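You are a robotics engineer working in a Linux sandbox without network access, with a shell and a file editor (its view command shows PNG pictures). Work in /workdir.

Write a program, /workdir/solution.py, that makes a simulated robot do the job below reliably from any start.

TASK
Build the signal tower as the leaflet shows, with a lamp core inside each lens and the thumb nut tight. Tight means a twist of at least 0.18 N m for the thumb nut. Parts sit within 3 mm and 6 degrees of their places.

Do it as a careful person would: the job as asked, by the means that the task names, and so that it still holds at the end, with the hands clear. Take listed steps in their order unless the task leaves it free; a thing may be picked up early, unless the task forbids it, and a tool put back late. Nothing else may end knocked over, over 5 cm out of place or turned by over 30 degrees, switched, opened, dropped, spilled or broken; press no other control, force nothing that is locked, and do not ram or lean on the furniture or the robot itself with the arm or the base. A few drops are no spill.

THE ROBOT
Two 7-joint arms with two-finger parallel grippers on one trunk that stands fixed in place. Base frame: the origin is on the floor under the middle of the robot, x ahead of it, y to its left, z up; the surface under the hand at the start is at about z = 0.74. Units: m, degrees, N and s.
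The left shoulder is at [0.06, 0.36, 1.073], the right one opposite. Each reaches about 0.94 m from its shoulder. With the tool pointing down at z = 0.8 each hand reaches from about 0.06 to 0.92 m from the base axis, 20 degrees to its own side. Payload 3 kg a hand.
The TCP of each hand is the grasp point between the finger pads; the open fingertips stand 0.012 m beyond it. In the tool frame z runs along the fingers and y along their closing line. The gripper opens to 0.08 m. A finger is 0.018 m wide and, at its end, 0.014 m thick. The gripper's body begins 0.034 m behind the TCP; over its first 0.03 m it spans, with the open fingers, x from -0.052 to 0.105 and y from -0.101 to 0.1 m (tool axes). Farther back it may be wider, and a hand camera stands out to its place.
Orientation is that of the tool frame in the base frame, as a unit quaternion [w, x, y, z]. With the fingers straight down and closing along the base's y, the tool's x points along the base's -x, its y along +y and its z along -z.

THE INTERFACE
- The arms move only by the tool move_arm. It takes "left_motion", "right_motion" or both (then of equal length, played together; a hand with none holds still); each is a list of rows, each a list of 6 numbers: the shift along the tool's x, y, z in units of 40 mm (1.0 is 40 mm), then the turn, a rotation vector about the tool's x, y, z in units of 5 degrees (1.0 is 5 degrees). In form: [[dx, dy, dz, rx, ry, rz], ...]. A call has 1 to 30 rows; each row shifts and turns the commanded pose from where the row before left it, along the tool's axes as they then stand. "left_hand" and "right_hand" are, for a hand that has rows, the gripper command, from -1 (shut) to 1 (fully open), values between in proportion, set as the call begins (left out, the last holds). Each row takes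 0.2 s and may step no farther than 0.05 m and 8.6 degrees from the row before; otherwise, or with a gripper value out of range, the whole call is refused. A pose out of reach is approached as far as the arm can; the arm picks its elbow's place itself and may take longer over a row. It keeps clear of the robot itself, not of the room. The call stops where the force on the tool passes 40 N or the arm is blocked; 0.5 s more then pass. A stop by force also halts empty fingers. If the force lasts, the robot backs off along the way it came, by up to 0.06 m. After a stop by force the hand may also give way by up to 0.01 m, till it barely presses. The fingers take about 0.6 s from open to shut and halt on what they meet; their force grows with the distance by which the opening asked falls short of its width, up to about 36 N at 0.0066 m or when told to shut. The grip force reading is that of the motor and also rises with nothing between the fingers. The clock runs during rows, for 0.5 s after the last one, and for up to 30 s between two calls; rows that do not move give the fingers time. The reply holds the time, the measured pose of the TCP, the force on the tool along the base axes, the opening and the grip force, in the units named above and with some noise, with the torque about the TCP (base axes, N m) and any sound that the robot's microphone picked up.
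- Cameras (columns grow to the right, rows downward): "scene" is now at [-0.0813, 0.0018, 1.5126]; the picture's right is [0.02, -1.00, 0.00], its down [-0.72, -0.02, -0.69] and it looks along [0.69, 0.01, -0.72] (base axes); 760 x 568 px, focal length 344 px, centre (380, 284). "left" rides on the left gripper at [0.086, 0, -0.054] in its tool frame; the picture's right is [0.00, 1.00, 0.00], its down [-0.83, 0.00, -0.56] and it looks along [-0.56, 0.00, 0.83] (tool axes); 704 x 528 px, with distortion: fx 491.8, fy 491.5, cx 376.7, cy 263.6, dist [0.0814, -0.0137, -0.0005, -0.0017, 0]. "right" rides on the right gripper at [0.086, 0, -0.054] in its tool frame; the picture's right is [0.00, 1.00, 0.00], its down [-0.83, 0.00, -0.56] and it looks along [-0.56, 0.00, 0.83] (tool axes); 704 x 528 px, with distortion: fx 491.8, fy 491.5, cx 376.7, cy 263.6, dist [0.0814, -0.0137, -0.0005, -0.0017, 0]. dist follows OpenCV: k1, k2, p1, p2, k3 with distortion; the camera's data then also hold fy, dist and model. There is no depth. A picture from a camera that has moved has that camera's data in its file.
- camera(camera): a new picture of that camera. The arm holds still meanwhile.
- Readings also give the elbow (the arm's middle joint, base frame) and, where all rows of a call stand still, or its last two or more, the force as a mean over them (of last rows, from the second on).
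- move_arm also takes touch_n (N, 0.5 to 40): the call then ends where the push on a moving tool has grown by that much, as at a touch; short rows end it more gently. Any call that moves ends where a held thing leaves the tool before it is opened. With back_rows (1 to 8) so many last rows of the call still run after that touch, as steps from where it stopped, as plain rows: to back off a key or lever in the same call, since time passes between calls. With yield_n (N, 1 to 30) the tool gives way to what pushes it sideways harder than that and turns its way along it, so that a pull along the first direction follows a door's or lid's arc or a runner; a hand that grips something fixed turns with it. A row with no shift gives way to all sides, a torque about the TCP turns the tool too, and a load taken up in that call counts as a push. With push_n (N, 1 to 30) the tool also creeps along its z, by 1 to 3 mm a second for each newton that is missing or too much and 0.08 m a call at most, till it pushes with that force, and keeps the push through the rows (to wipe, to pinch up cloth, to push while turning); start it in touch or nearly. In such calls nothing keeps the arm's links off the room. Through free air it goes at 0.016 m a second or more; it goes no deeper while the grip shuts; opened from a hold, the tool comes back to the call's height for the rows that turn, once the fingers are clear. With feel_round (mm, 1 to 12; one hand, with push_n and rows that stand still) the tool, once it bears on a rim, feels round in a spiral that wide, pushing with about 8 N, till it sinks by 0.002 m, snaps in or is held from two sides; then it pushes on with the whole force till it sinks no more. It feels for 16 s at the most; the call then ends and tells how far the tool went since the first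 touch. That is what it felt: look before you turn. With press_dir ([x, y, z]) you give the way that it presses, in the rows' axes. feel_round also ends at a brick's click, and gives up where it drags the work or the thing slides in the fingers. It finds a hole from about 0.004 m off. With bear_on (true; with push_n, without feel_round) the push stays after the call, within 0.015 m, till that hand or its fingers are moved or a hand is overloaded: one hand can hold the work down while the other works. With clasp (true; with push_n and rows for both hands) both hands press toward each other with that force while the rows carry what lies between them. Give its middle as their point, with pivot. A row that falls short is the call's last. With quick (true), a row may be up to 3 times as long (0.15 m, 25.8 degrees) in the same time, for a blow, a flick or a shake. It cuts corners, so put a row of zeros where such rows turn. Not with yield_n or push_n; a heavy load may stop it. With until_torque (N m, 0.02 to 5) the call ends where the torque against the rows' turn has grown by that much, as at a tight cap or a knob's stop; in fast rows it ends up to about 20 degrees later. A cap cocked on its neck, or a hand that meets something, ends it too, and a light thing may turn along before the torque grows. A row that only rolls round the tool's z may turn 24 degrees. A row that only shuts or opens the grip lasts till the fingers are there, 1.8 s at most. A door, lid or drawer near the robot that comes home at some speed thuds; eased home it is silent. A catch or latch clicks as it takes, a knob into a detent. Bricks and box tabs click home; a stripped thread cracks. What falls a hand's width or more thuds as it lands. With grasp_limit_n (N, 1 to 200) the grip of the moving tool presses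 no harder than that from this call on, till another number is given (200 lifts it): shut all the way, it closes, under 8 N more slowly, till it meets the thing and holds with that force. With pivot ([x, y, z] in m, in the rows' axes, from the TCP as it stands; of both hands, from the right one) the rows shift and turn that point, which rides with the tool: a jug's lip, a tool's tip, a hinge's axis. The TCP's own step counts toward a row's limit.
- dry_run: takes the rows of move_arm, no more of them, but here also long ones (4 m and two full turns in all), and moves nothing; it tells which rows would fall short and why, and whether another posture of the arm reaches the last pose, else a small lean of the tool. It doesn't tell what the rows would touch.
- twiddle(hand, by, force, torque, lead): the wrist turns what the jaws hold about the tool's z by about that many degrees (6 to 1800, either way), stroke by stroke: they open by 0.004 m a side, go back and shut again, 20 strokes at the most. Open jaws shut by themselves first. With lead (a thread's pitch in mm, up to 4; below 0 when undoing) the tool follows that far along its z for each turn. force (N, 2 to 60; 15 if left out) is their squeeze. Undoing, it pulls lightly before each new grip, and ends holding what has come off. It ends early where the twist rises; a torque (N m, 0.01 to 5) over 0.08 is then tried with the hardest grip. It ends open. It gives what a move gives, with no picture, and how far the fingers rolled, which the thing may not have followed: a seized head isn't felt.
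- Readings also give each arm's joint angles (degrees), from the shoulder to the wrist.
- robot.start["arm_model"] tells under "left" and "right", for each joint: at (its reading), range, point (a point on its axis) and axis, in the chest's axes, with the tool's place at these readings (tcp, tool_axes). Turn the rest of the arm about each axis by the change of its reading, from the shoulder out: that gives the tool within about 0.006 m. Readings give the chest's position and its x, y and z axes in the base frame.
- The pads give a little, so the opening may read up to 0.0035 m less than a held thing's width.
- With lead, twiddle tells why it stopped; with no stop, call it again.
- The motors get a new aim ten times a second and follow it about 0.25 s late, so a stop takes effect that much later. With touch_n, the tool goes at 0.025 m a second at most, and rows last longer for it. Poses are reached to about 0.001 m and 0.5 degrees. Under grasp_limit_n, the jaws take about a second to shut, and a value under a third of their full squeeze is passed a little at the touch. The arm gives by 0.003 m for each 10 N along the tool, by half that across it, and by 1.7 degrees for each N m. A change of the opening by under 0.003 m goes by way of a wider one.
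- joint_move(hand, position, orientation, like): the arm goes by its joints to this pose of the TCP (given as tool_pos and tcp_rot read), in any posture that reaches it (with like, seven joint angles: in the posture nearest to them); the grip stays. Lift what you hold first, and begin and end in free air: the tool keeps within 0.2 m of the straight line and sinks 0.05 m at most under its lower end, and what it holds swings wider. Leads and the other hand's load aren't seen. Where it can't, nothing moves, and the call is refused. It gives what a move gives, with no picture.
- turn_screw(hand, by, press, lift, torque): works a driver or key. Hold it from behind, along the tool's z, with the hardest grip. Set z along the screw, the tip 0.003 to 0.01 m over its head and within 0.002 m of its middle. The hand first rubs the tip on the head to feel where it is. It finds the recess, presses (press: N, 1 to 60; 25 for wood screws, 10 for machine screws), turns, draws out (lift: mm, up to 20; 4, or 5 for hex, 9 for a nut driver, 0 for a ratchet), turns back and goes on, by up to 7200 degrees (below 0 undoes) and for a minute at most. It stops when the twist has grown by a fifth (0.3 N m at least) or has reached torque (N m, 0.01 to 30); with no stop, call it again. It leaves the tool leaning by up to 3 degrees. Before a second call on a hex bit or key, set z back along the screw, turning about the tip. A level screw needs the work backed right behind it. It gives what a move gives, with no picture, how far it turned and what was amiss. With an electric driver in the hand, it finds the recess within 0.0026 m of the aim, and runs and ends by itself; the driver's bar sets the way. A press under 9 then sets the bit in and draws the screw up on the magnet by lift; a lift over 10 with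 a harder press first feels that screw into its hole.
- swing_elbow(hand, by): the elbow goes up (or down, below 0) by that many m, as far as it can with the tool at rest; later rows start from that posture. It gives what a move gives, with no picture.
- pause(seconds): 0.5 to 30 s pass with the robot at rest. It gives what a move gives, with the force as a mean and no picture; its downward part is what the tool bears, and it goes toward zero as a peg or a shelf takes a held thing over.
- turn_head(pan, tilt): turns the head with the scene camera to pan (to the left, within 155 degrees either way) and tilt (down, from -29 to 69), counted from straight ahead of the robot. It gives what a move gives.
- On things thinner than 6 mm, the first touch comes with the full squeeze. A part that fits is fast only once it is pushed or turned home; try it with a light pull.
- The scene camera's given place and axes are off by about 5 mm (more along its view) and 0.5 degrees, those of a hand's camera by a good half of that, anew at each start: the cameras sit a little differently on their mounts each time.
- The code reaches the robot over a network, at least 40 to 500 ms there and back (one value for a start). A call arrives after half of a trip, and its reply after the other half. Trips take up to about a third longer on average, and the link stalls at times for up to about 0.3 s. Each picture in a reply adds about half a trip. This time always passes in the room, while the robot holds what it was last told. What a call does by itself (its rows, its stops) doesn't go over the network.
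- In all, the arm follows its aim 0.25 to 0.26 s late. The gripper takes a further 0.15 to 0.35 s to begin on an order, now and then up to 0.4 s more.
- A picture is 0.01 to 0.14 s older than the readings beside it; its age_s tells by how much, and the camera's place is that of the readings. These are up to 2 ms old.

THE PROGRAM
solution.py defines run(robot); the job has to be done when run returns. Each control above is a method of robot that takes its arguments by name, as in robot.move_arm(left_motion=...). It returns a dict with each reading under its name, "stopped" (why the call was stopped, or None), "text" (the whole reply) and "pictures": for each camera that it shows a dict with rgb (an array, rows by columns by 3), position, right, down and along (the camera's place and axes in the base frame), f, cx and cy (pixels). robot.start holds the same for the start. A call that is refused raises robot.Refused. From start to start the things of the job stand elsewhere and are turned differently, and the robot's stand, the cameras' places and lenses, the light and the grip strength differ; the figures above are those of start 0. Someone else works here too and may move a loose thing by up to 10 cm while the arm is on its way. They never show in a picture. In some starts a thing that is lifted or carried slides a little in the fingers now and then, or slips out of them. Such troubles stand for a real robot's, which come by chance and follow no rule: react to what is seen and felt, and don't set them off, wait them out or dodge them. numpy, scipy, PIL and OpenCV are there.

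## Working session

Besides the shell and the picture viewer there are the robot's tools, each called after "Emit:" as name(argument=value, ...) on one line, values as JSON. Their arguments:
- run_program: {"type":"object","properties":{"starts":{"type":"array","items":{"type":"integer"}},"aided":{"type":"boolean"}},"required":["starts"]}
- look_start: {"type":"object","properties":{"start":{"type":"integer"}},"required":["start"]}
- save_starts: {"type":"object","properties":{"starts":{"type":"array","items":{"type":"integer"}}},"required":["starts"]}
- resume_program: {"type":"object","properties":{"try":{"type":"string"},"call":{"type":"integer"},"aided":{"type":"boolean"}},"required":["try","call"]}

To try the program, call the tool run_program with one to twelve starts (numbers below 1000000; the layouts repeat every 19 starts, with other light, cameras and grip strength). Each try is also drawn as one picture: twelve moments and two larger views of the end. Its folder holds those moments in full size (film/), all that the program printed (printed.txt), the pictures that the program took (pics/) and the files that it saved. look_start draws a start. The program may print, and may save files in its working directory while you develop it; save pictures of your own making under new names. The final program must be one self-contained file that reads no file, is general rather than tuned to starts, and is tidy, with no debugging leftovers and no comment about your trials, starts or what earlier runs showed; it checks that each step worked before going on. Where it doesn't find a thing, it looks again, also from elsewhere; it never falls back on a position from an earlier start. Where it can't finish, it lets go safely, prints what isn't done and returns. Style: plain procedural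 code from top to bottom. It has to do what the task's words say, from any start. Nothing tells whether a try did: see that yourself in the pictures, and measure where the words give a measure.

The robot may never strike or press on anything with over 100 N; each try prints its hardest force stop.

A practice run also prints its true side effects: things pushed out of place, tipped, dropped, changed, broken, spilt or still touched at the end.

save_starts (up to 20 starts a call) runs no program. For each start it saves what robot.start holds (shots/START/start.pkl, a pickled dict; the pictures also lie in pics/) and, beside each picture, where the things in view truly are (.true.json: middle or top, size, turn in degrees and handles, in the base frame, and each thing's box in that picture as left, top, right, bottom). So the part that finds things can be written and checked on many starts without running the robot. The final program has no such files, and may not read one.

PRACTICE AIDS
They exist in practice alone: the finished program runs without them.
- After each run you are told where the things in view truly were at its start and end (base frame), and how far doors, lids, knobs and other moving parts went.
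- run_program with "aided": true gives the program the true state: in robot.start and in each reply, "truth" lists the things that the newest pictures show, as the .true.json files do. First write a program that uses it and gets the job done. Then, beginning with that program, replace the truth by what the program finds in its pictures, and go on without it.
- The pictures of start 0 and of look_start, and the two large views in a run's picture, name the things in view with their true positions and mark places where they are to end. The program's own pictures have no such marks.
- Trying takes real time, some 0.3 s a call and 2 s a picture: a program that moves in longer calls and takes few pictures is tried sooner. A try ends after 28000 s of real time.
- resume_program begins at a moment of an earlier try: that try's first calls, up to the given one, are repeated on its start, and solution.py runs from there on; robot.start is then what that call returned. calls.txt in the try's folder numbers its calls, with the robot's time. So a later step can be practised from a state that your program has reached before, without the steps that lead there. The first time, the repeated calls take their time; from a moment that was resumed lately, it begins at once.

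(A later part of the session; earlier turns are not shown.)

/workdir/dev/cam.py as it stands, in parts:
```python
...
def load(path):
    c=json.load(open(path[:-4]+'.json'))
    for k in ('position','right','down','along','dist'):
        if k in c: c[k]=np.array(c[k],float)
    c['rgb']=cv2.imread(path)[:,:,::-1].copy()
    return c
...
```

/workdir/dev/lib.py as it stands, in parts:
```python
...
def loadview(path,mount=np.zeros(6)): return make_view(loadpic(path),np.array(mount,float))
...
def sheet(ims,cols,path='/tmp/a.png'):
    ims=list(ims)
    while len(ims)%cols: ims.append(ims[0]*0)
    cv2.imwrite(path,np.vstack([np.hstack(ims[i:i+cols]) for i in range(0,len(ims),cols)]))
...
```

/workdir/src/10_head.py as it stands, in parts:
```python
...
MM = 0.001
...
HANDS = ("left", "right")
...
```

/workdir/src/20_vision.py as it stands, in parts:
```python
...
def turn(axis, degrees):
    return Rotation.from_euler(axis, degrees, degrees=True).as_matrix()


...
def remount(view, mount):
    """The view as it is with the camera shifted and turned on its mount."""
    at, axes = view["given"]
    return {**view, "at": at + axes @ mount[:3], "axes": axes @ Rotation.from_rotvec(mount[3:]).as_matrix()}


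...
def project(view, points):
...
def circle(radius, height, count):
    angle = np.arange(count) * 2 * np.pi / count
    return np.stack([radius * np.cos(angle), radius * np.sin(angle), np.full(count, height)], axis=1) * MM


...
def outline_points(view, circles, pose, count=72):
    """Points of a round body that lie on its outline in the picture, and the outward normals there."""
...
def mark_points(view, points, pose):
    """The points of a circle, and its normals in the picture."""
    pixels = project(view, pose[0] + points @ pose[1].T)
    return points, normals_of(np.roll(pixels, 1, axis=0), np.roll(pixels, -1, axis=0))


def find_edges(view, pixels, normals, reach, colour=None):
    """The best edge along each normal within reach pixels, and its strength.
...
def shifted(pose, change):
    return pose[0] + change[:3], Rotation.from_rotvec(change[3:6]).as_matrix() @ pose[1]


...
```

View /tmp/a.png

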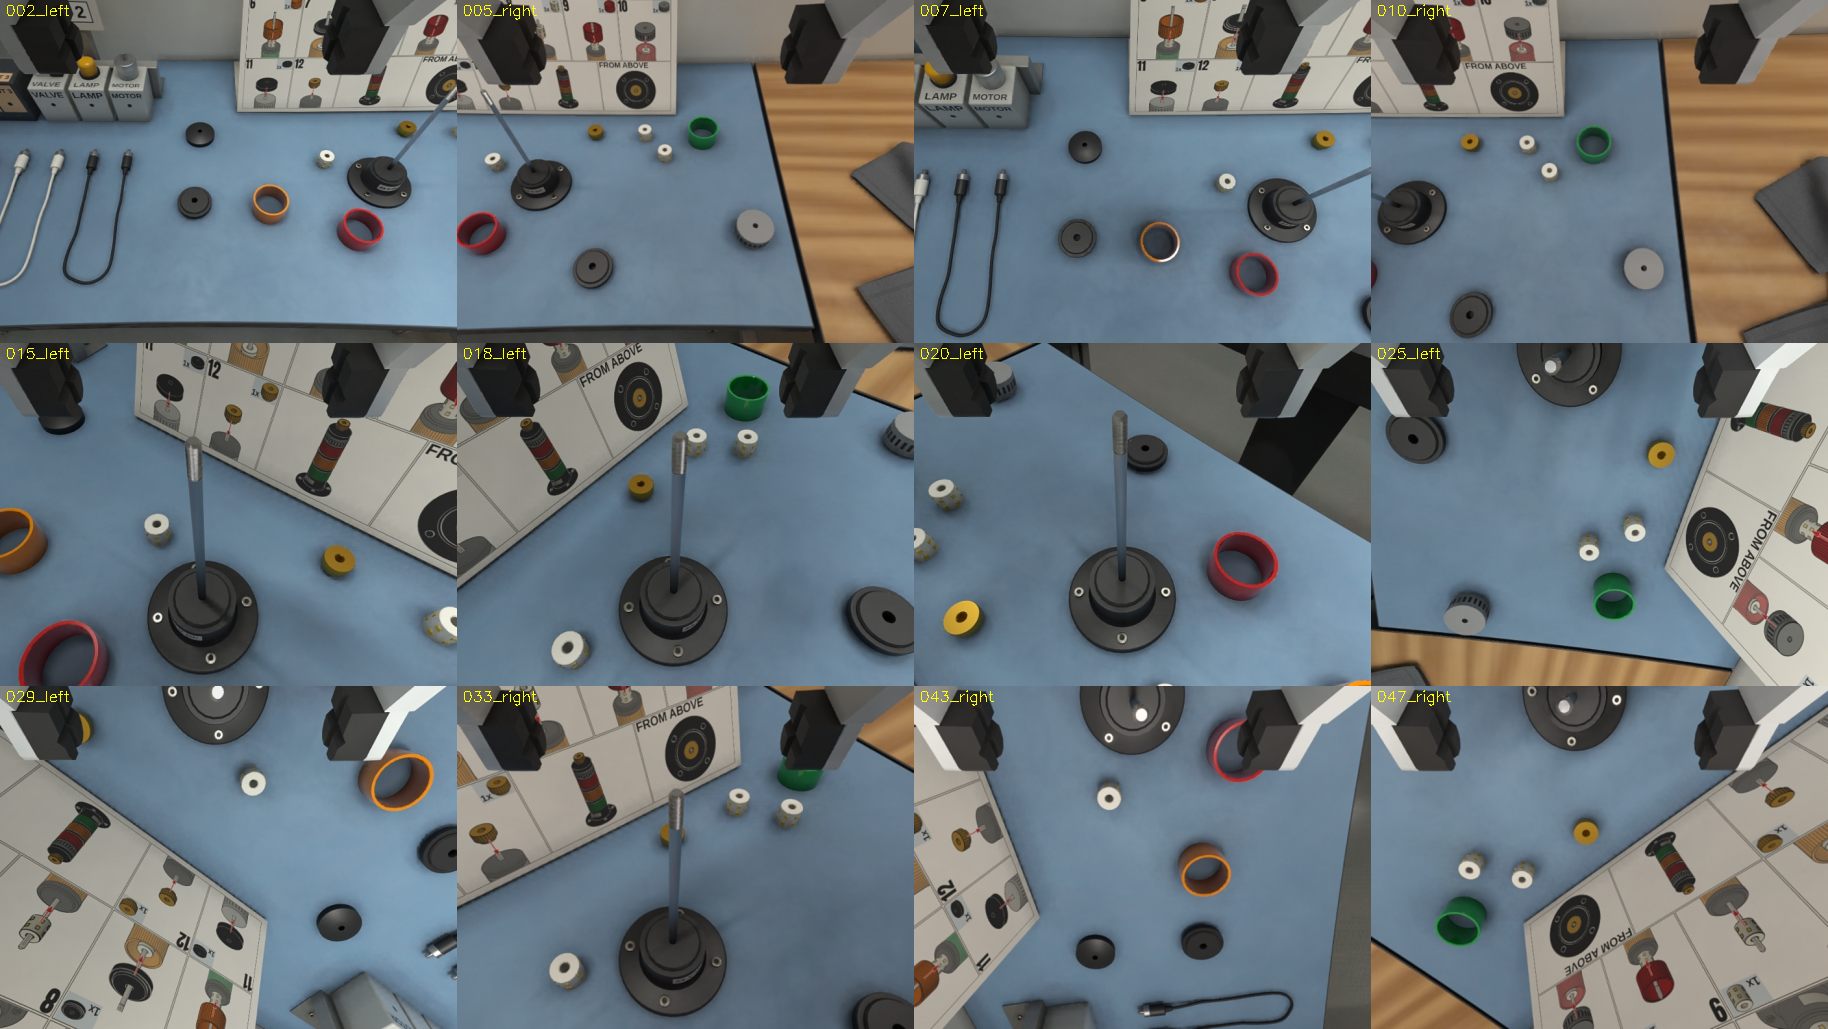

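View /tmp/b.png

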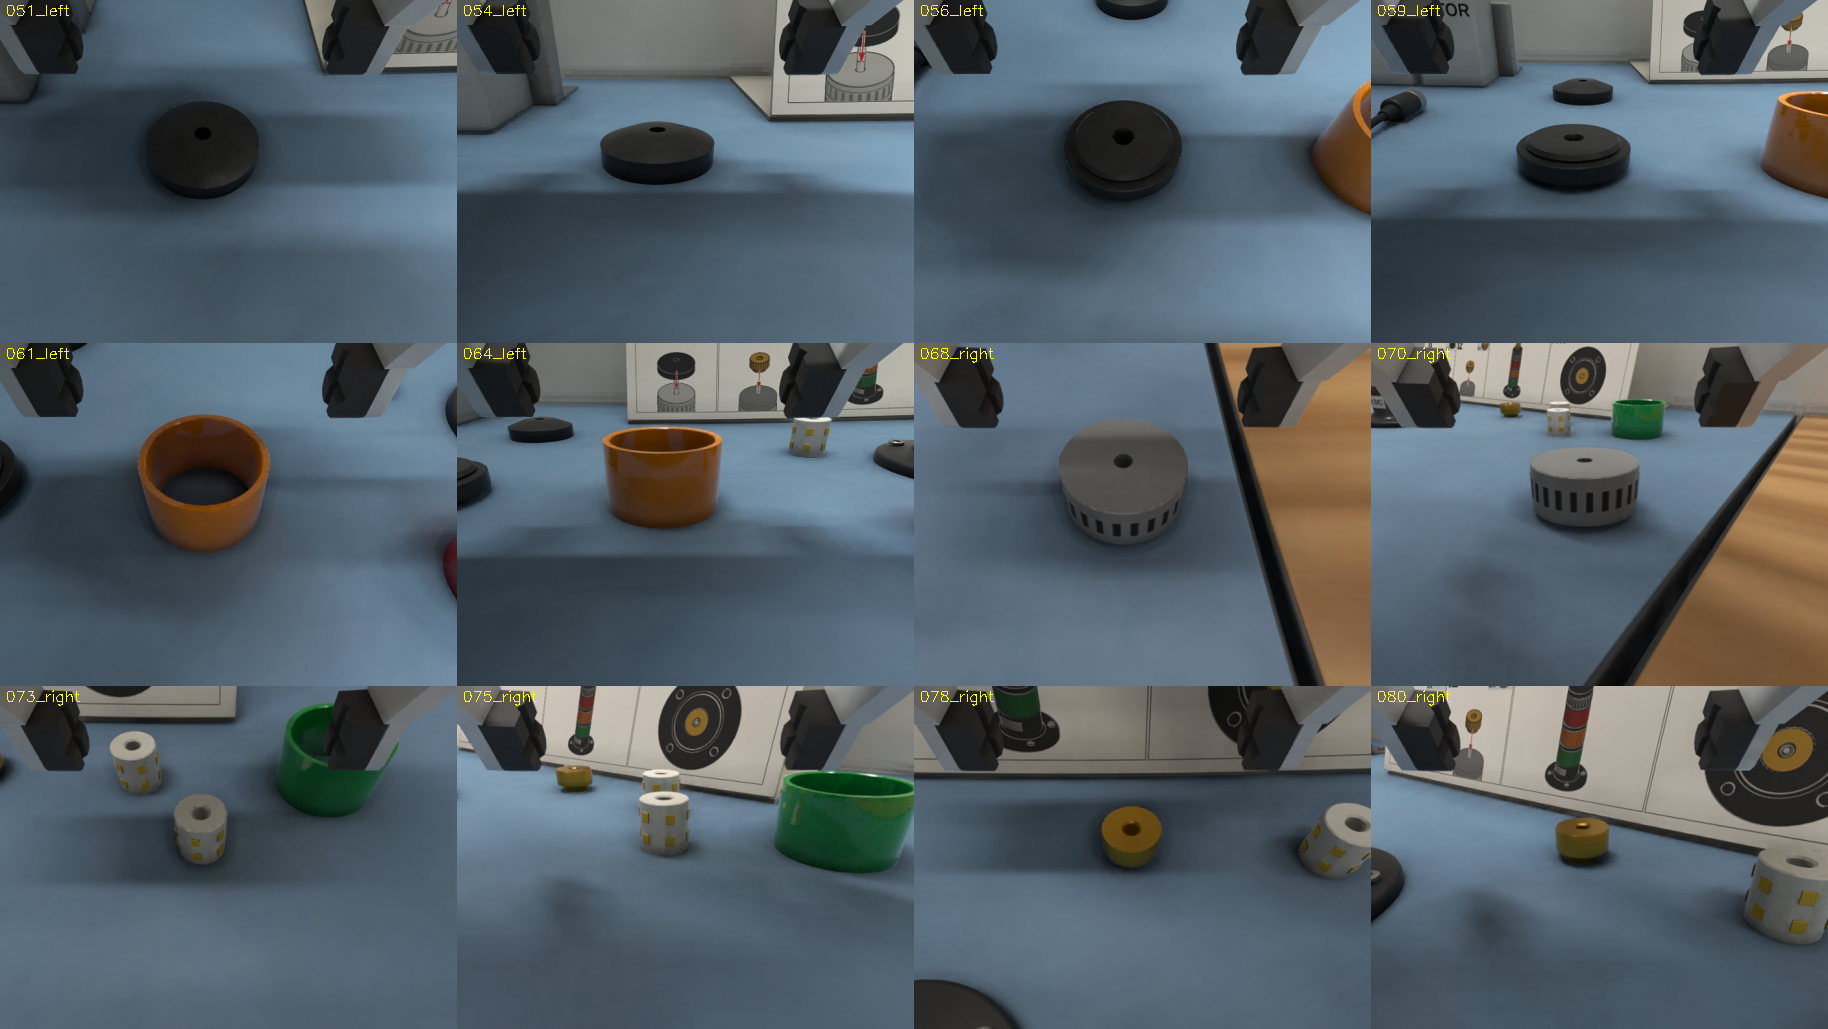

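```bash
cd /workdir && cat > /tmp/z.py <<'E'
exec(open('/workdir/dev/lib.py').read())
P='runs/006_start0/pics/'
items=[('051_left',(0.742,0.351),0.034),('054_left',(0.742,0.351),0.034),('056_left',(0.608,0.356),0.034),('059_left',(0.608,0.356),0.034),
('068_right',(0.567,-0.239),0.036),('070_right',(0.567,-0.239),0.036),('073_right',(0.70,-0.115),0.02),('075_right',(0.70,-0.115),0.02),('078_right',(0.749,0.004),0.02),('080_right',(0.749,0.004),0.02),('015_left',(0.648,0.075),0.06),('018_left',(0.648,0.075),0.06)]
ims=[]
for f,xy,c in items:
    v=loadview(P+f+'.png'); p=np.array([*xy,0.752])
    uv=project(v,p); r=int(c*492/np.linalg.norm(p-v['at']))
    im=np.clip(v['rgb'],0,255); im=(255*(im/255)**0.55).astype(np.uint8)
    im=cv2.warpAffine(im,np.float32([[1,0,-(int(uv[0])-r)],[0,1,-(int(uv[1])-r)]]),(2*r,2*r))
    ims.append(cv2.resize(im,(460,460),interpolation=cv2.INTER_CUBIC)[::-1,::-1,::-1].copy())
sheet(ims,4)
E
python /tmp/z.py; cat dev/fit0.py | head -70
```

```text
import sys; sys.path.insert(0,'dev')
from cam import *
from scipy.spatial.transform import Rotation as Rot
from scipy.optimize import least_squares
from scipy.ndimage import map_coordinates, gaussian_filter1d
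np.set_printoptions(precision=4,suppress=True,linewidth=160)
def mounted(c,m):
    A=axes(c); U,_,V=np.linalg.svd(A); A=U@V
    d=dict(c); d['position']=c['position']+A@m[:3]; B=A@Rot.from_rotvec(m[3:]).as_matrix()
    d['right'],d['down'],d['along']=B.T
    return d
def edges(c,uv,nrm,k):
    s=np.arange(-k-3,k+3.01,0.5)
    P=(uv[:,None]+s[None,:,None]*nrm[:,None]).astype(np.float32)
    prof=cv2.remap(c['rgb'].astype(np.float32),P[...,0],P[...,1],cv2.INTER_LINEAR,borderMode=cv2.BORDER_REPLICATE)
    g=np.linalg.norm(gaussian_filter1d(prof,1.5,axis=1,order=1),axis=2)*2
    w=g*np.exp(-0.5*(s/k)**2); w[:,:6]=0; w[:,-6:]=0
    w[:,1:-1]*=(g[:,1:-1]>=g[:,:-2])&(g[:,1:-1]>=g[:,2:])
    j=np.clip(w.argmax(1),1,len(s)-2); i=np.arange(len(j))
    a,b,d=g[i,j-1],g[i,j],g[i,j+1]
    off=s[j]+0.25*(a-d)/np.minimum(a-2*b+d,-1e-6)
    ok=(w[i,j]>0)&(uv[:,0]>3)&(uv[:,1]>3)&(uv[:,0]<700)&(uv[:,1]<524)
    return off,b*ok
if __name__=='__main__':
    P='runs/003_start0/pics/'
    cs=[load(P+n+'_left.png') for n in ['007','014','020','027','033','063','067']]
    tp=np.array([0.655,0.072,0.98])+np.array([[-1.9,-0.7,-3.3],[-0.3,-0.5,-1],[-0.6,0,-0.1],[-0.2,0.4,-1.1],[-0.2,-0.2,-0.5]])/1000
    for c,p in zip(cs,tp): print(axes(c).T@(c['position']-p))
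    # hand-picked seeds, refined on the pictures
    S=[[(65,66),(193,66),(65,194),(193,194)],[(348,61),None,(348,189),(476,189)],[(633,64),(761,64),(633,192),(761,192)],[(912,73),(1039,73),(912,201),None],[(1184,82),(1311,82),(1184,210),(1311,210)],[None]*4,[(1739,65),None,(1739,194),None]]
    T=[(99,372),(412,352),(731,371),(1021,412),(1277,452),None,None]
    obs=[]
    for i,c in enumerate(cs):
        for j,s in enumerate(S[i]+[T[i]]):
            if s is None: continue
            if j<4: X=np.array([0.648+0.055-s[1]*0.0004,0.075+0.055-(s[0]-275*i)*0.0004,0.748]); r=0.0017
            else: X=np.array([0.648+0.011-(s[1]-275)*0.00008,0.075+0.011-(s[0]-275*i)*0.00008,0.928]); r=0.002
            a=np.linspace(0,2*np.pi,24,endpoint=False); E=np.c_[np.cos(a),np.sin(a),0*a]
            for it in range(3):
                uv=project(c,X+r*E); n=project(c,X+r*1.01*E)-uv; sc=np.linalg.norm(n,axis=1); n/=sc[:,None]
                off,w=edges(c,uv,n,1.5); tg=uv+n*off[:,None]
                f=least_squares(lambda v:((project(c,X+[v[0]/1e3,v[1]/1e3,0]+(r+v[2]/1e3)*E)-tg)*n).sum(1)*(w>2),np.zeros(3),loss='cauchy',f_scale=0.3)
                X=X+[f.x[0]/1e3,f.x[1]/1e3,0]; r+=f.x[2]/1e3
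            obs.append((i,j,project(c,X)))
    def res(v):
        m=v[:6]/1e3; x,y,zt,zs,d,yaw=v[6:]/1e3
        pts=[np.array([x+d*np.cos(a+yaw),y+d*np.sin(a+yaw),zs]) for a in np.radians([45,-45,135,-135])]+[np.array([x,y,zt])]
        return np.concatenate([project(mounted(cs[i],m),pts[j])-uv for i,j,uv in obs])
    f=least_squares(res,np.r_[np.zeros(6),648,75,928,748,36,0],loss='soft_l1',f_scale=0.5)
    print(f.x, np.sqrt(np.diag(np.linalg.inv(f.jac.T@f.jac)))*0.3)
    for (i,j,_),r in zip(obs,f.fun.reshape(-1,2)): print(i,j,np.round(r,2),end='; ')
    np.save('dev/mount0L.npy',f.x[:6]/1e3)
    m=f.x[:6]/1e3
    ims=[]
    for c in cs[5:]:
        im=sideview(mounted(c,m),f.x[6:8]/1e3,-0.05,0.05,0.72,0.80,0.000125)
        ims.append(im)
    im=sideview(mounted(cs[5],m),f.x[6:8]/1e3,-0.008,0.008,0.90,0.932,0.00005); ims.append(im)
    cv2.imwrite('/tmp/a.png',(255*(np.hstack([i[:640] for i in ims])/255.)**0.6)[:,:,::-1])
```

View /tmp/a.png

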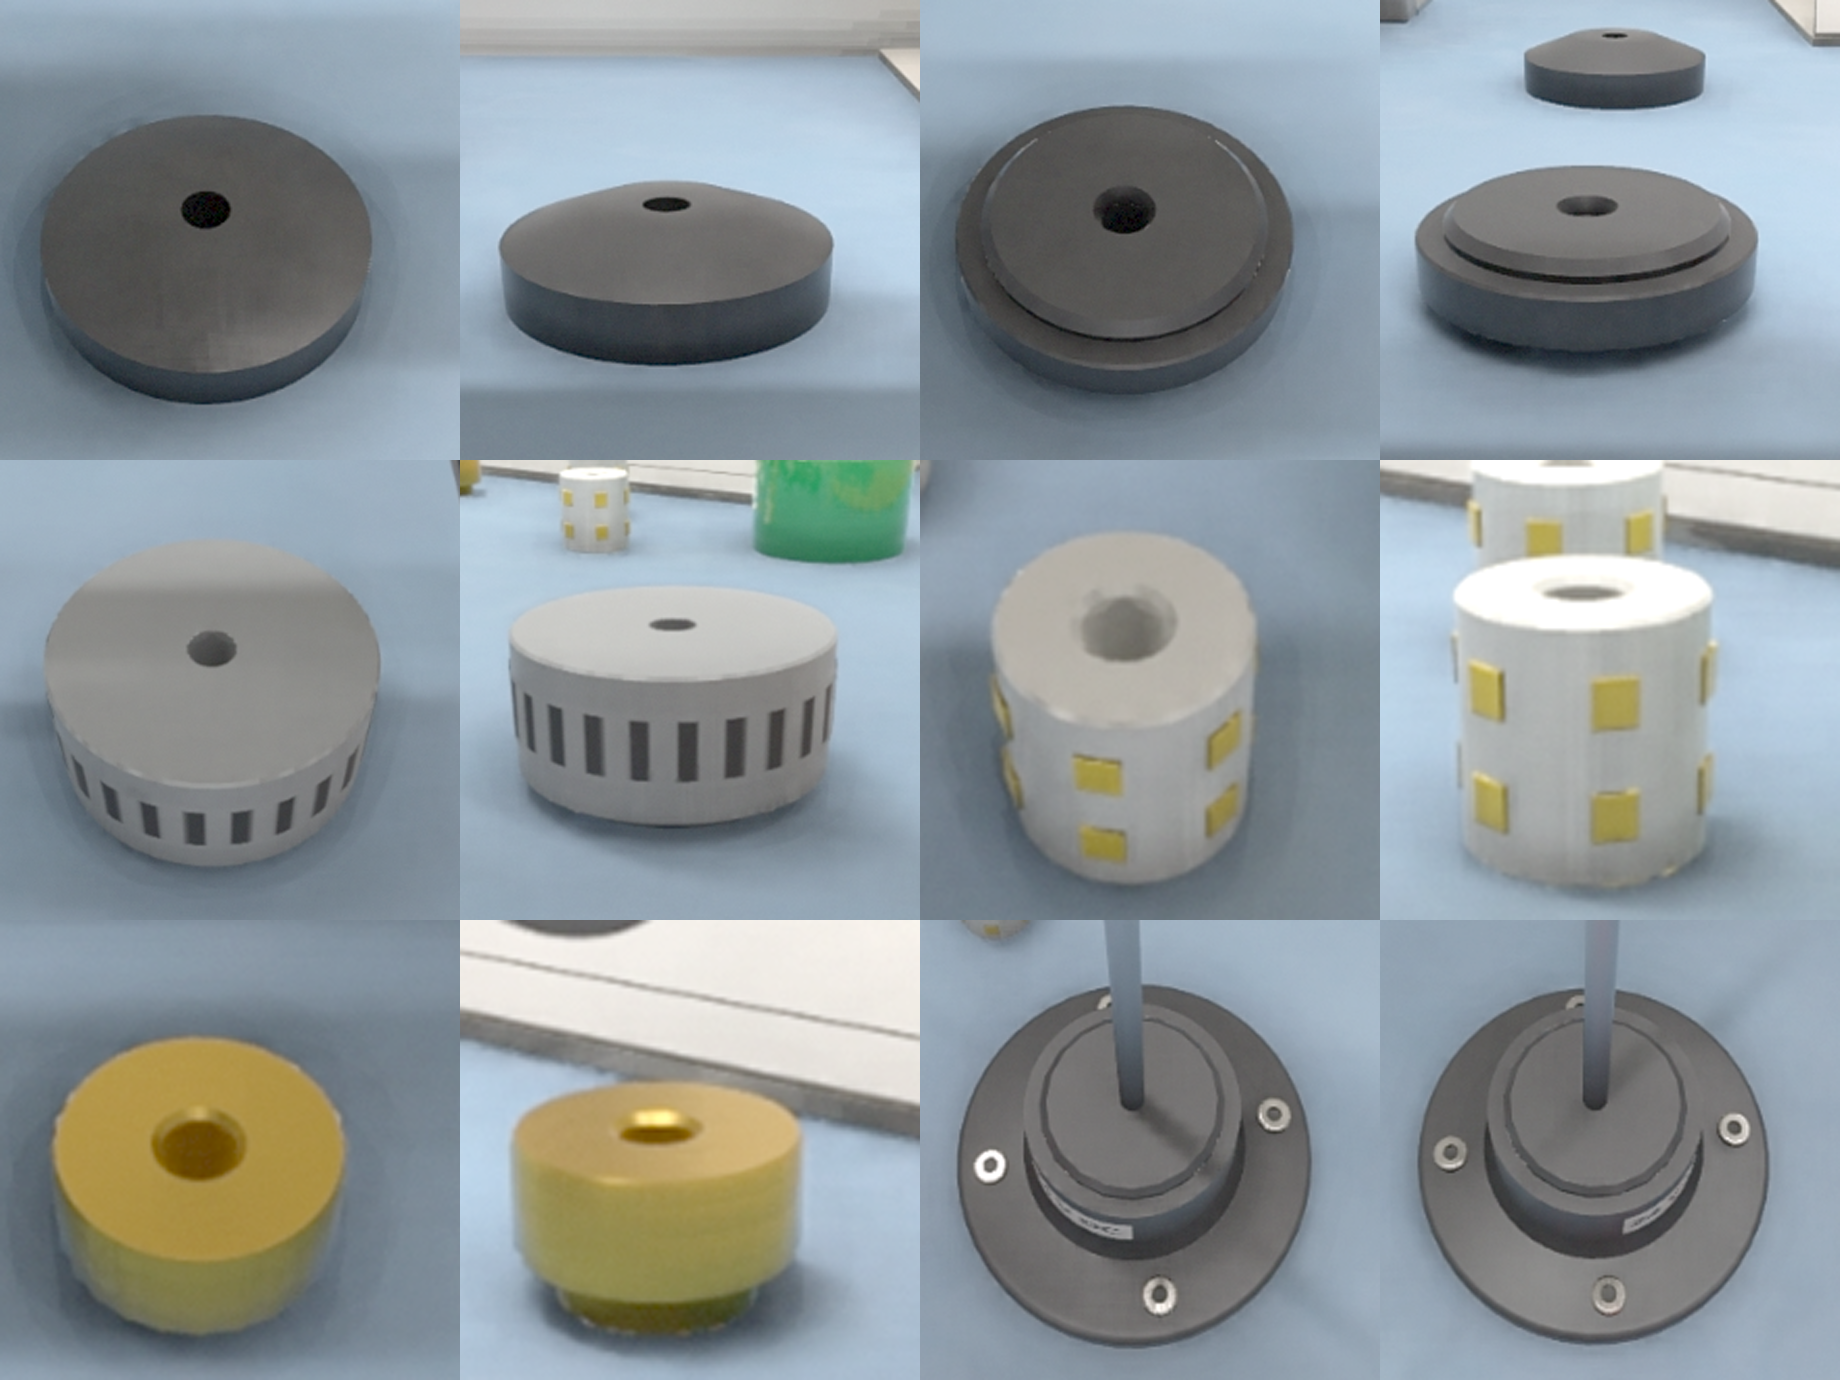

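```bash
cd /workdir && cat > dev/t_cal.py <<'E'
exec(open('/workdir/dev/lib.py').read())
from scipy.optimize import least_squares
P='runs/006_start0/pics/'
L=['002','007','015','018','020','025','029']; R=['005','010','033','036','038','043','047']
views=[('left',loadview(P+n+'_left.png')) for n in L]+[('right',loadview(P+n+'_right.png')) for n in R]
mL=np.load('dev/mount0L.npy')
# params: mounts 12, base xyz yaw, dims
names=['Rf','hf','rs','zs','rh','rrod','ztip','zthr','rflat']
d0=np.array([45.5,6,36,10,1.7,3,190,172,2.2])
x=np.r_[mL*1e3,np.zeros(6),648.1,74.9,740,0,d0]
def feats(v,pose,d,stage):
    D=dict(zip(names,d)); out=[]
    return out
def build(view,pose,d,stage):
    """list of (fn(d)->points, normals, colour)"""
    out=[]
    def hullfeat(cf,count):
        c0=cf(d); p0,n=outline_points(view,c0,pose,count)
        J=[]
        # each hull point as a mix of circles: solve by nearest circle
        r=np.hypot(p0[:,0],p0[:,1]); u=p0[:,:2]/r[:,None]
        C=np.array(c0)*MM
        seg=np.zeros((len(p0),len(C)))
        for i in range(len(p0)):
            best=None
            for a in range(len(C)):
                for b in range(a+1,len(C)):
                    q=np.array([r[i],p0[i,2]]); t=np.clip((q-C[a])@(C[b]-C[a])/((C[b]-C[a])@(C[b]-C[a])),0,1); e=np.linalg.norm(C[a]+t*(C[b]-C[a])-q)
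                    if best is None or e<best[0]-1e-7: best=(e,a,b,t)
            seg[i,best[1]]+=1-best[3]; seg[i,best[2]]+=best[3]
        def fn(dd):
            q=seg@(np.array(cf(dd))*MM); return np.c_[u*q[:,:1],q[:,1]]
        return fn,n
    out.append((*hullfeat(lambda d:[(d[0],0),(d[0],d[1]-1),(d[0]-1,d[1]),(25,35.5)],96),'black','flange'))
    if stage>=1:
        out.append((*hullfeat(lambda d:[(d[5],40),(d[5],d[6]-1),(d[8],d[6])],48),None,'rod'))
        out.append((*hullfeat(lambda d:[(d[5],d[7]),(d[5],d[6]-1),(d[8],d[6])],48),None,'tip'))
    if stage>=2:
        for a in (45,135,225,315):
            fn=lambda d,a=a: circle(d[4],d[3],12)+turn('z',a)@[d[2]*MM,0,0]
            out.append((fn,mark_points(view,fn(d),pose)[1],None,'screw'))
    return out
def state(x): return {'left':x[:6]/1e3,'right':x[6:12]/1e3},(x[12:15]/1e3,turn('z',x[15])),x[16:]
prior=np.r_[[4]*3,[7]*3,[4]*3,[7]*3,10,10,0.01,5,[1.0]*len(d0)]; x0=x.copy(); x0[:12]=0
if __name__=='__main__':
  for stage,win in ((0,12),(0,5),(0,2),(1,10),(1,5),(1,3),(2,2),(2,1.5),(2,1.5)):
    M,pose,d=state(x); obs=[]
    for h,v in views:
        w=remount(v,M[h])
        for fn,n,col,tag in build(w,pose,d,stage):
            e,s=find_edges(w,project(w,pose[0]+fn(d)@pose[1].T),n,win if tag!='flange' or stage==0 else 2,col)
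            obs.append((h,v,fn,n,e,np.clip((s-1.5)/4,0,1),tag))
    def res(x,split=False):
        M,pose,d=state(x); W={id(v):remount(v,M[h]) for h,v in views}
        r=[np.sum((project(W[id(v)],pose[0]+fn(d)@pose[1].T)-e)*n,1)*np.sqrt(w) for h,v,fn,n,e,w,tag in obs]
        return r if split else np.concatenate(r+[(x-x0)/prior*0.5])
    f=least_squares(res,x,loss='cauchy',f_scale=max(0.4,win/4),max_nfev=8,x_scale=prior); x=f.x
    print(stage,win,x[:16].round(2),x[16:].round(2))
  for o,r in zip(obs,res(x,True)):
    if o[6]!='screw': print(o[0],o[6],'n',(o[5]>0.3).sum(),'med %.2f mad %.2f in %.2f'%(np.median(r[o[5]>0.3]),np.median(abs(r[o[5]>0.3])),(abs(r[o[5]>0.3])<0.7).mean()) if (o[5]>0.3).sum() else '')
  np.save('dev/cal6.npy',x)
  M,pose,d=state(x); ims=[]
  for k in (2,3,4,5,6,9,10,11,12,13):
    h,v=views[k]; w=remount(v,M[h]); uv=project(w,pose[0]+[0,0,0.182]); r=60; x0_,y0_=int(uv[0])-r,int(uv[1])-r
    im=cv2.resize(cv2.warpAffine(np.clip(w['rgb']*1.3,0,255).astype(np.uint8),np.float32([[1,0,-x0_],[0,1,-y0_]]),(2*r,2*r)),(360,360),interpolation=cv2.INTER_CUBIC)
    for fn,n,col,tag in build(w,pose,d,1)[2:]:
        for q in (project(w,pose[0]+fn(d)@pose[1].T)-[x0_,y0_]+0.5)*3-0.5: cv2.circle(im,(int(q[0]*16),int(q[1]*16)),14,(255,0,0),-1,cv2.LINE_AA,4)
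    ims.append(im[::-1,::-1,::-1].copy())
  sheet(ims,5)
E
time python dev/t_cal.py
```

```text
0 12 [ -2.86  -1.95  -3.07  -0.07  -2.72   1.09  -2.16  -0.1   -4.66  -6.99  -0.26   1.47 647.85  75.31 740.     1.88] [ 44.68   6.14  36.    10.     1.7    3.   190.   172.     2.2 ]
0 5 [ -2.97  -1.91  -3.19   0.12  -2.37   1.18  -1.99  -0.16  -4.76  -7.23  -0.68   0.95 647.83  75.31 740.     1.55] [ 44.73   6.04  36.    10.     1.7    3.   190.   172.     2.2 ]
0 2 [ -2.94  -1.83  -3.19   0.44  -2.47   0.86  -1.77  -0.65  -5.07  -8.73  -1.4    0.25 647.89  75.21 740.     0.51] [ 44.79   5.95  36.    10.     1.7    3.   190.   172.     2.2 ]
1 10 [ -3.02  -2.35  -3.2   -1.33  -2.02   0.96  -1.91   0.36  -4.5   -5.68  -1.07   1.51 647.9   75.32 740.     0.74] [ 44.69   6.15  36.    10.     1.7    2.5  188.88 171.13   2.11]
1 5 [ -2.86  -2.27  -3.05  -1.21  -2.67   1.13  -1.93   0.68  -4.55  -5.    -0.98   1.7  647.88  75.31 740.     0.85] [ 44.64   6.4   36.    10.     1.7    2.6  189.03 171.18   2.19]
1 3 [ -2.66  -2.42  -2.76  -1.55  -3.41   0.97  -1.78   0.42  -4.37  -5.9   -1.36   1.5  647.94  75.22 740.     1.  ] [ 44.65   6.4   36.    10.     1.7    2.78 188.86 171.11   2.14]
2 2 [ -2.59  -2.43  -2.69  -1.52  -3.69   0.93  -1.78   0.3   -4.22  -6.28  -1.3    1.58 647.97  75.19 740.     0.1 ] [ 44.67   6.39  35.89  10.08   1.76   2.86 188.59 171.05   2.34]
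2 1.5 [ -2.61  -2.33  -2.74  -1.16  -3.56   0.71  -1.77   0.32  -4.04  -6.25  -1.3    1.53 648.    75.17 740.    -0.03] [ 44.7    6.29  35.92  10.08   1.85   2.87 188.82 170.98   2.15]
2 1.5 [ -2.62  -2.24  -2.77  -0.93  -3.52   0.63  -1.78   0.39  -3.95  -6.12  -1.2    1.52 648.    75.17 740.    -0.03] [ 44.7    6.31  35.92  10.1    1.85   2.87 188.69 171.07   2.38]
left flange n 95 med 0.16 mad 0.27 in 0.96
left rod n 43 med 0.01 mad 0.21 in 0.84
left tip n 26 med 0.53 mad 1.00 in 0.46
left flange n 94 med -0.04 mad 0.11 in 1.00
left rod n 38 med 0.02 mad 0.35 in 0.89
left tip n 2 med -0.47 mad 0.47 in 1.00
left flange n 94 med -0.02 mad 0.16 in 1.00
left rod n 48 med -0.08 mad 0.22 in 0.96
left tip n 48 med -0.13 mad 0.36 in 0.81
left flange n 94 med -0.01 mad 0.08 in 1.00
left rod n 48 med 0.04 mad 0.15 in 0.98
left tip n 48 med -0.10 mad 0.19 in 0.83
left flange n 94 med -0.03 mad 0.16 in 1.00
left rod n 47 med -0.04 mad 0.24 in 0.96
left tip n 48 med -0.34 mad 0.35 in 0.96
left flange n 48 med -0.48 mad 0.48 in 0.92
left rod n 39 med -0.05 mad 0.63 in 0.54
left tip n 30 med 0.23 mad 0.62 in 0.50
left flange n 44 med -0.13 mad 0.13 in 1.00
left rod n 19 med 1.33 mad 1.34 in 0.21
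left tip n 19 med 1.33 mad 1.34 in 0.21
right flange n 95 med 0.26 mad 0.26 in 0.97
right rod n 48 med -0.04 mad 0.32 in 0.83
right tip n 48 med -0.04 mad 0.54 in 0.60
right flange n 94 med 0.04 mad 0.35 in 0.81
right rod n 16 med 0.07 mad 0.09 in 0.94
right tip n 0 
right flange n 94 med 0.17 mad 0.35 in 0.72
right rod n 45 med 0.11 mad 0.26 in 0.98
right tip n 40 med -0.17 mad 0.37 in 0.70
right flange n 88 med 0.01 mad 0.92 in 0.32
right rod n 36 med 0.40 mad 1.47 in 0.08
right tip n 27 med 1.29 mad 1.37 in 0.15
right flange n 93 med 0.62 mad 0.66 in 0.53
right rod n 47 med 0.07 mad 0.23 in 0.98
right tip n 47 med 0.06 mad 0.11 in 0.91
right flange n 51 med -0.28 mad 0.49 in 0.84
right rod n 44 med 0.54 mad 0.73 in 0.48
right tip n 40 med -0.05 mad 0.82 in 0.42
right flange n 49 med 0.85 mad 0.85 in 0.41
right rod n 47 med 0.02 mad 0.41 in 0.81
right tip n 47 med 0.03 mad 0.28 in 0.81
real	0m46.469s
user	0m38.498s
sys	0m0.942s
```

View /tmp/a.png

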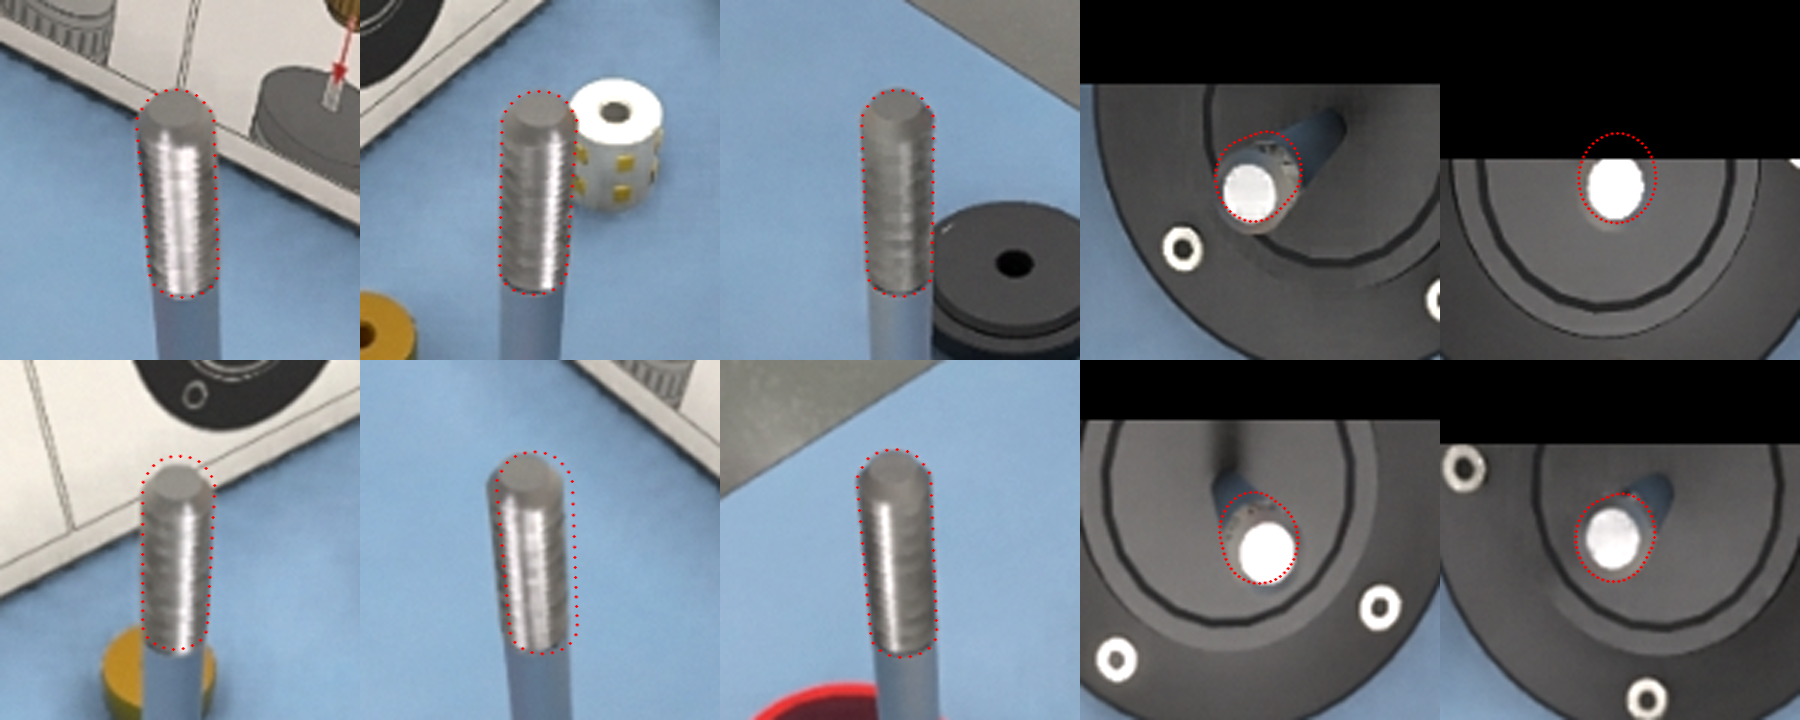

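```bash
cd /workdir && cat runs/006_start0/pics/036_right.json; echo; sed -n 28,50p runs/006_start0/calls.txt | cut -c1-200; cat > /tmp/z.py <<'E'
exec(open('/workdir/dev/lib.py').read())
P='runs/006_start0/pics/'
p=np.array([0.65492389,0.07749609,0.95])
rd=[[1.1,-0.7,-0.3],[0.5,0,0.8],[-1.5,2,0],[1.6,-.5,1.4],[.2,-3.2,-1.2],[-2.3,.6,3.9],[.5,-.8,.5],[-.3,-1.1,-1.9],[.7,-.9,-.9],[-.5,-1.3,2]]
for n,r in zip(['015_left','018_left','020_left','025_left','029_left','033_right','036_right','038_right','043_right','047_right'],rd):
    v=loadview(P+n+'.png'); c=json.load(open(P+n+'.json'))
    d=(v['tool'][0]-p)*1000
    print(n,c.get('age_s'),d.round(2),r,(d-r).round(2),(v['tool'][1].T@(d-r)).round(2))
E
python /tmp/z.py
```

```text
{"position": [0.5998, 0.0113, 1.0037], "right": [-0.7651, 0.6439, 0.0019], "down": [0.5343, 0.6333, 0.5598], "along": [0.3593, 0.4293, -0.8286], "f": 491.8, "cx": 376.7, "cy": 263.6, "fy": 491.5, "dist": [0.0814, -0.0137, -0.0005, -0.0017, 0], "model": "radial", "age_s": 0.039}
28 73.8 s move_arm
29 74.2 s camera
30 81.5 s move_arm
31 83.5 s move_arm
32 83.9 s camera
33 91.1 s move_arm
34 93.4 s move_arm
35 93.8 s camera
36 99.4 s move_arm
37 103.5 s move_arm
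38 103.9 s camera
39 107.9 s move_arm
40 108.3 s camera
41 112.8 s move_arm
42 113.2 s camera
43 117.3 s move_arm
44 117.7 s camera
45 121.7 s move_arm
46 122.1 s camera
47 126.9 s move_arm
48 127.2 s camera
49 132.5 s move_arm
50 136.5 s move_arm
015_left 0.039 [ 1.28 -0.85 -0.3 ] [1.1, -0.7, -0.3] [ 0.18 -0.15 -0.  ] [-0.07 -0.23  0.  ]
018_left 0.034 [ 0.49 -0.34  1.17] [0.5, 0, 0.8] [-0.01 -0.34  0.37] [-0.25 -0.23 -0.37]
020_left 0.032 [-1.63  1.86  0.23] [-1.5, 2, 0] [-0.13 -0.14  0.23] [-0.19  0.01 -0.23]
025_left 0.016 [ 1.56 -1.06  1.76] [1.6, -0.5, 1.4] [-0.04 -0.56  0.36] [0.58 0.14 0.31]
029_left 0.018 [ 0.42 -2.57 -1.25] [0.2, -3.2, -1.2] [ 0.22  0.63 -0.05] [ 0.23 -0.34  0.53]
033_right 0.024 [-2.86  0.64  3.67] [-2.3, 0.6, 3.9] [-0.56  0.04 -0.23] [ 0.48 -0.29  0.23]
036_right 0.039 [ 0.2  -0.3  -0.76] [0.5, -0.8, 0.5] [-0.3   0.5  -1.26] [-0.19  0.55  1.26]
038_right 0.031 [-0.59 -0.99 -2.76] [-0.3, -1.1, -1.9] [-0.29  0.11 -0.86] [-0.28  0.13  0.86]
043_right 0.031 [ 0.21 -1.19 -1.89] [0.7, -0.9, -0.9] [-0.49 -0.29 -0.99] [-1.05 -0.43  0.14]
047_right 0.038 [-0.8  -1.09  1.53] [-0.5, -1.3, 2] [-0.3   0.21 -0.47] [-0.59  0.03 -0.1 ]
```

```bash
cd /workdir && cat > dev/t_cal2.py <<'E'
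import sys; sys.argv=['x']
src=open('/workdir/dev/t_cal.py').read().split("if __name__")[0]; exec(src)
x=np.load('dev/cal6.npy'); M,pose,d=state(x)
for (h,v),n in zip(views,L+R):
    if n in ('002','007','005','010'): continue
    y=np.zeros(6)
    for win in (5,3,2,1.5):
        w=remount(v,M[h]); ps=shifted(pose,y/1e3); obs=[]
        for fn,nn,col,tag in build(w,ps,d,2):
            e,s=find_edges(w,project(w,ps[0]+fn(d)@ps[1].T),nn,win if tag!='screw' else 1.5,col); obs.append((fn(d),nn,e,np.clip((s-1.5)/4,0,1)*(tag!='screw' or win<3)))
        def res(y):
            ps=shifted(pose,y/1e3)
            return np.concatenate([np.sum((project(w,ps[0]+p@ps[1].T)-e)*nn,1)*np.sqrt(wt) for p,nn,e,wt in obs]+[y/[2,2,2,.01,.01,.01]])
        y=least_squares(res,y,loss='cauchy',f_scale=max(.4,win/4)).x
    r=res(y)
    print(h,n,'camera shift needed',(-y[:3]).round(2),'tool axes',(v['tool'][1].T@-y[:3]).round(2),'mad %.2f'%np.median(abs(r[r!=0])))
E
python dev/t_cal2.py
```

```text
left 015 camera shift needed [ 0.02  0.11 -0.06] tool axes [-0.08  0.07  0.06] mad 0.15
left 018 camera shift needed [-0.03  0.05  0.03] tool axes [ 0.06  0.01 -0.03] mad 0.12
left 020 camera shift needed [-0.05  0.07 -0.05] tool axes [ 0.01 -0.09  0.05] mad 0.11
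left 025 camera shift needed [-0.27  0.37  0.27] tool axes [ 0.05  0.2  -0.49] mad 0.31
left 029 camera shift needed [ 0.26  0.22 -1.92] tool axes [-1.53 -0.01  1.2 ] mad 0.17
right 033 camera shift needed [-0.03 -0.05  0.99] tool axes [-0.01 -0.05 -0.99] mad 0.14
right 036 camera shift needed [-0.08 -1.26  1.17] tool axes [ 1.02 -0.75 -1.17] mad 0.18
right 038 camera shift needed [ 0.79 -0.74  1.12] tool axes [ 1.07 -0.04 -1.13] mad 0.15
right 043 camera shift needed [ 0.28 -0.26  0.63] tool axes [ 0.46  0.32 -0.48] mad 0.25
right 047 camera shift needed [ 0.5  -0.31  0.78] tool axes [ 0.96 -0.08  0.15] mad 0.17
```

```bash
cd /workdir && cat > dev/t_cal3.py <<'E'
import sys; sys.argv=['x']
src=open('/workdir/dev/t_cal.py').read().split("if __name__")[0]; exec(src)
allv=views
x00=np.load('dev/cal6.npy')
for hand in HANDS:
  for use in ([2,3,4],[2,3,4,5,6],[0,1,2,3,4,5,6]):
    views=[[hv for hv in allv if hv[0]==hand][i] for i in use]
    x=x00.copy(); x[16:]=[44.8,6.2,36,10,1.8,2.9,189.5,171.5,2.1]; x0=x.copy(); x0[:12]=0
    for stage,win in ((1,5),(1,3),(2,2),(2,1.5),(2,1.5)):
        M,pose,d=state(x); obs=[]
        for h,v in views:
            w=remount(v,M[h])
            for fn,n,col,tag in build(w,pose,d,stage):
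                e,s=find_edges(w,project(w,pose[0]+fn(d)@pose[1].T),n,win,col)
                obs.append((h,v,fn,n,e,np.clip((s-1.5)/4,0,1),tag))
        def res(x,split=False):
            M,pose,d=state(x); W={id(v):remount(v,M[h]) for h,v in views}
            r=[np.sum((project(W[id(v)],pose[0]+fn(d)@pose[1].T)-e)*n,1)*np.sqrt(w) for h,v,fn,n,e,w,tag in obs]
            return r if split else np.concatenate(r+[(x-x0)/prior*0.5])
        f=least_squares(res,x,loss='cauchy',f_scale=max(0.4,win/4),max_nfev=10,x_scale=prior); x=f.x
    print(hand,use,(x[:6] if hand=='left' else x[6:12]).round(2),x[12:16].round(2),x[16:].round(2))
    print('   ',' '.join('%s:%.2f'%(o[6][0],np.median(abs(r[o[5]>0.3]))) for o,r in zip(obs,res(x,True)) if o[6]!='screw' and (o[5]>0.3).any()))
  np.save('dev/cal6_%s.npy'%hand,x)
E
time python dev/t_cal3.py
```

```text
left [2, 3, 4] [-2.79 -1.08 -3.19  3.18 -2.52 -1.18] [648.03  75.07 740.     0.02] [ 44.96   5.53  36.02   9.77   1.92   2.89 189.72 171.97   2.33]
    f:0.08 r:0.13 t:0.24 f:0.07 r:0.22 t:0.21 f:0.07 r:0.14 t:0.15
left [2, 3, 4, 5, 6] [-2.71 -2.9  -3.05 -3.02 -3.2  -0.07] [647.99  75.05 740.    -0.05] [ 44.86   5.76  36.     9.68   1.9    2.9  188.36 170.49   2.29]
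    f:0.14 r:0.12 t:0.38 f:0.09 r:0.20 t:0.19 f:0.07 r:0.18 t:0.14 f:0.15 r:0.47 t:0.78 f:0.09 r:0.64 t:0.64
left [0, 1, 2, 3, 4, 5, 6] [-2.73 -1.28 -3.13  1.96 -3.09 -0.25] [648.    75.04 740.    -0.04] [ 44.8    6.21  35.97  10.14   1.89   2.89 189.69 171.92   2.25]
    f:0.21 r:0.13 t:0.77 f:0.10 r:0.20 f:0.12 r:0.16 t:0.25 f:0.09 r:0.22 t:0.19 f:0.09 r:0.18 t:0.23 f:0.06 r:0.25 t:0.39 f:0.13 r:0.14 t:0.14
right [2, 3, 4] [ -16.35    2.09   -4.84   -5.17   91.09 -131.55] [648.01  74.61 740.     9.37] [ 44.85   5.84  35.99   9.94   1.87   2.89 189.23 171.55   2.41]
    f:0.12 r:0.17 t:0.20 f:0.29 r:0.21 t:0.21 f:0.10 r:0.15 t:0.14
right [2, 3, 4, 5, 6] [-1.89 -0.39 -4.45 -7.87 -0.82  2.45] [647.55  75.61 740.    -0.01] [ 44.68   5.71  35.87   9.8    1.82   2.87 187.76 170.16   2.24]
    f:0.07 r:0.19 t:0.45 f:0.39 r:0.28 t:0.40 f:0.29 r:0.16 t:0.21 f:0.09 r:0.32 t:0.85 f:0.14 r:0.41 t:0.83
right [0, 1, 2, 3, 4, 5, 6] [-1.79  0.87 -4.81 -3.51 -1.21  2.38] [647.53  75.6  740.    -4.5 ] [ 44.84   5.16  36.2    9.22   1.15   2.9  189.26 171.52   1.93]
    f:0.15 r:0.22 t:0.20 f:0.13 r:0.08 f:0.07 r:0.21 t:0.22 f:0.42 r:0.33 t:0.33 f:0.21 r:0.19 t:0.10 f:0.06 r:0.13 t:0.21 f:0.06 r:0.31 t:0.37
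real	1m13.730s
user	1m5.068s
sys	0m1.235s
```

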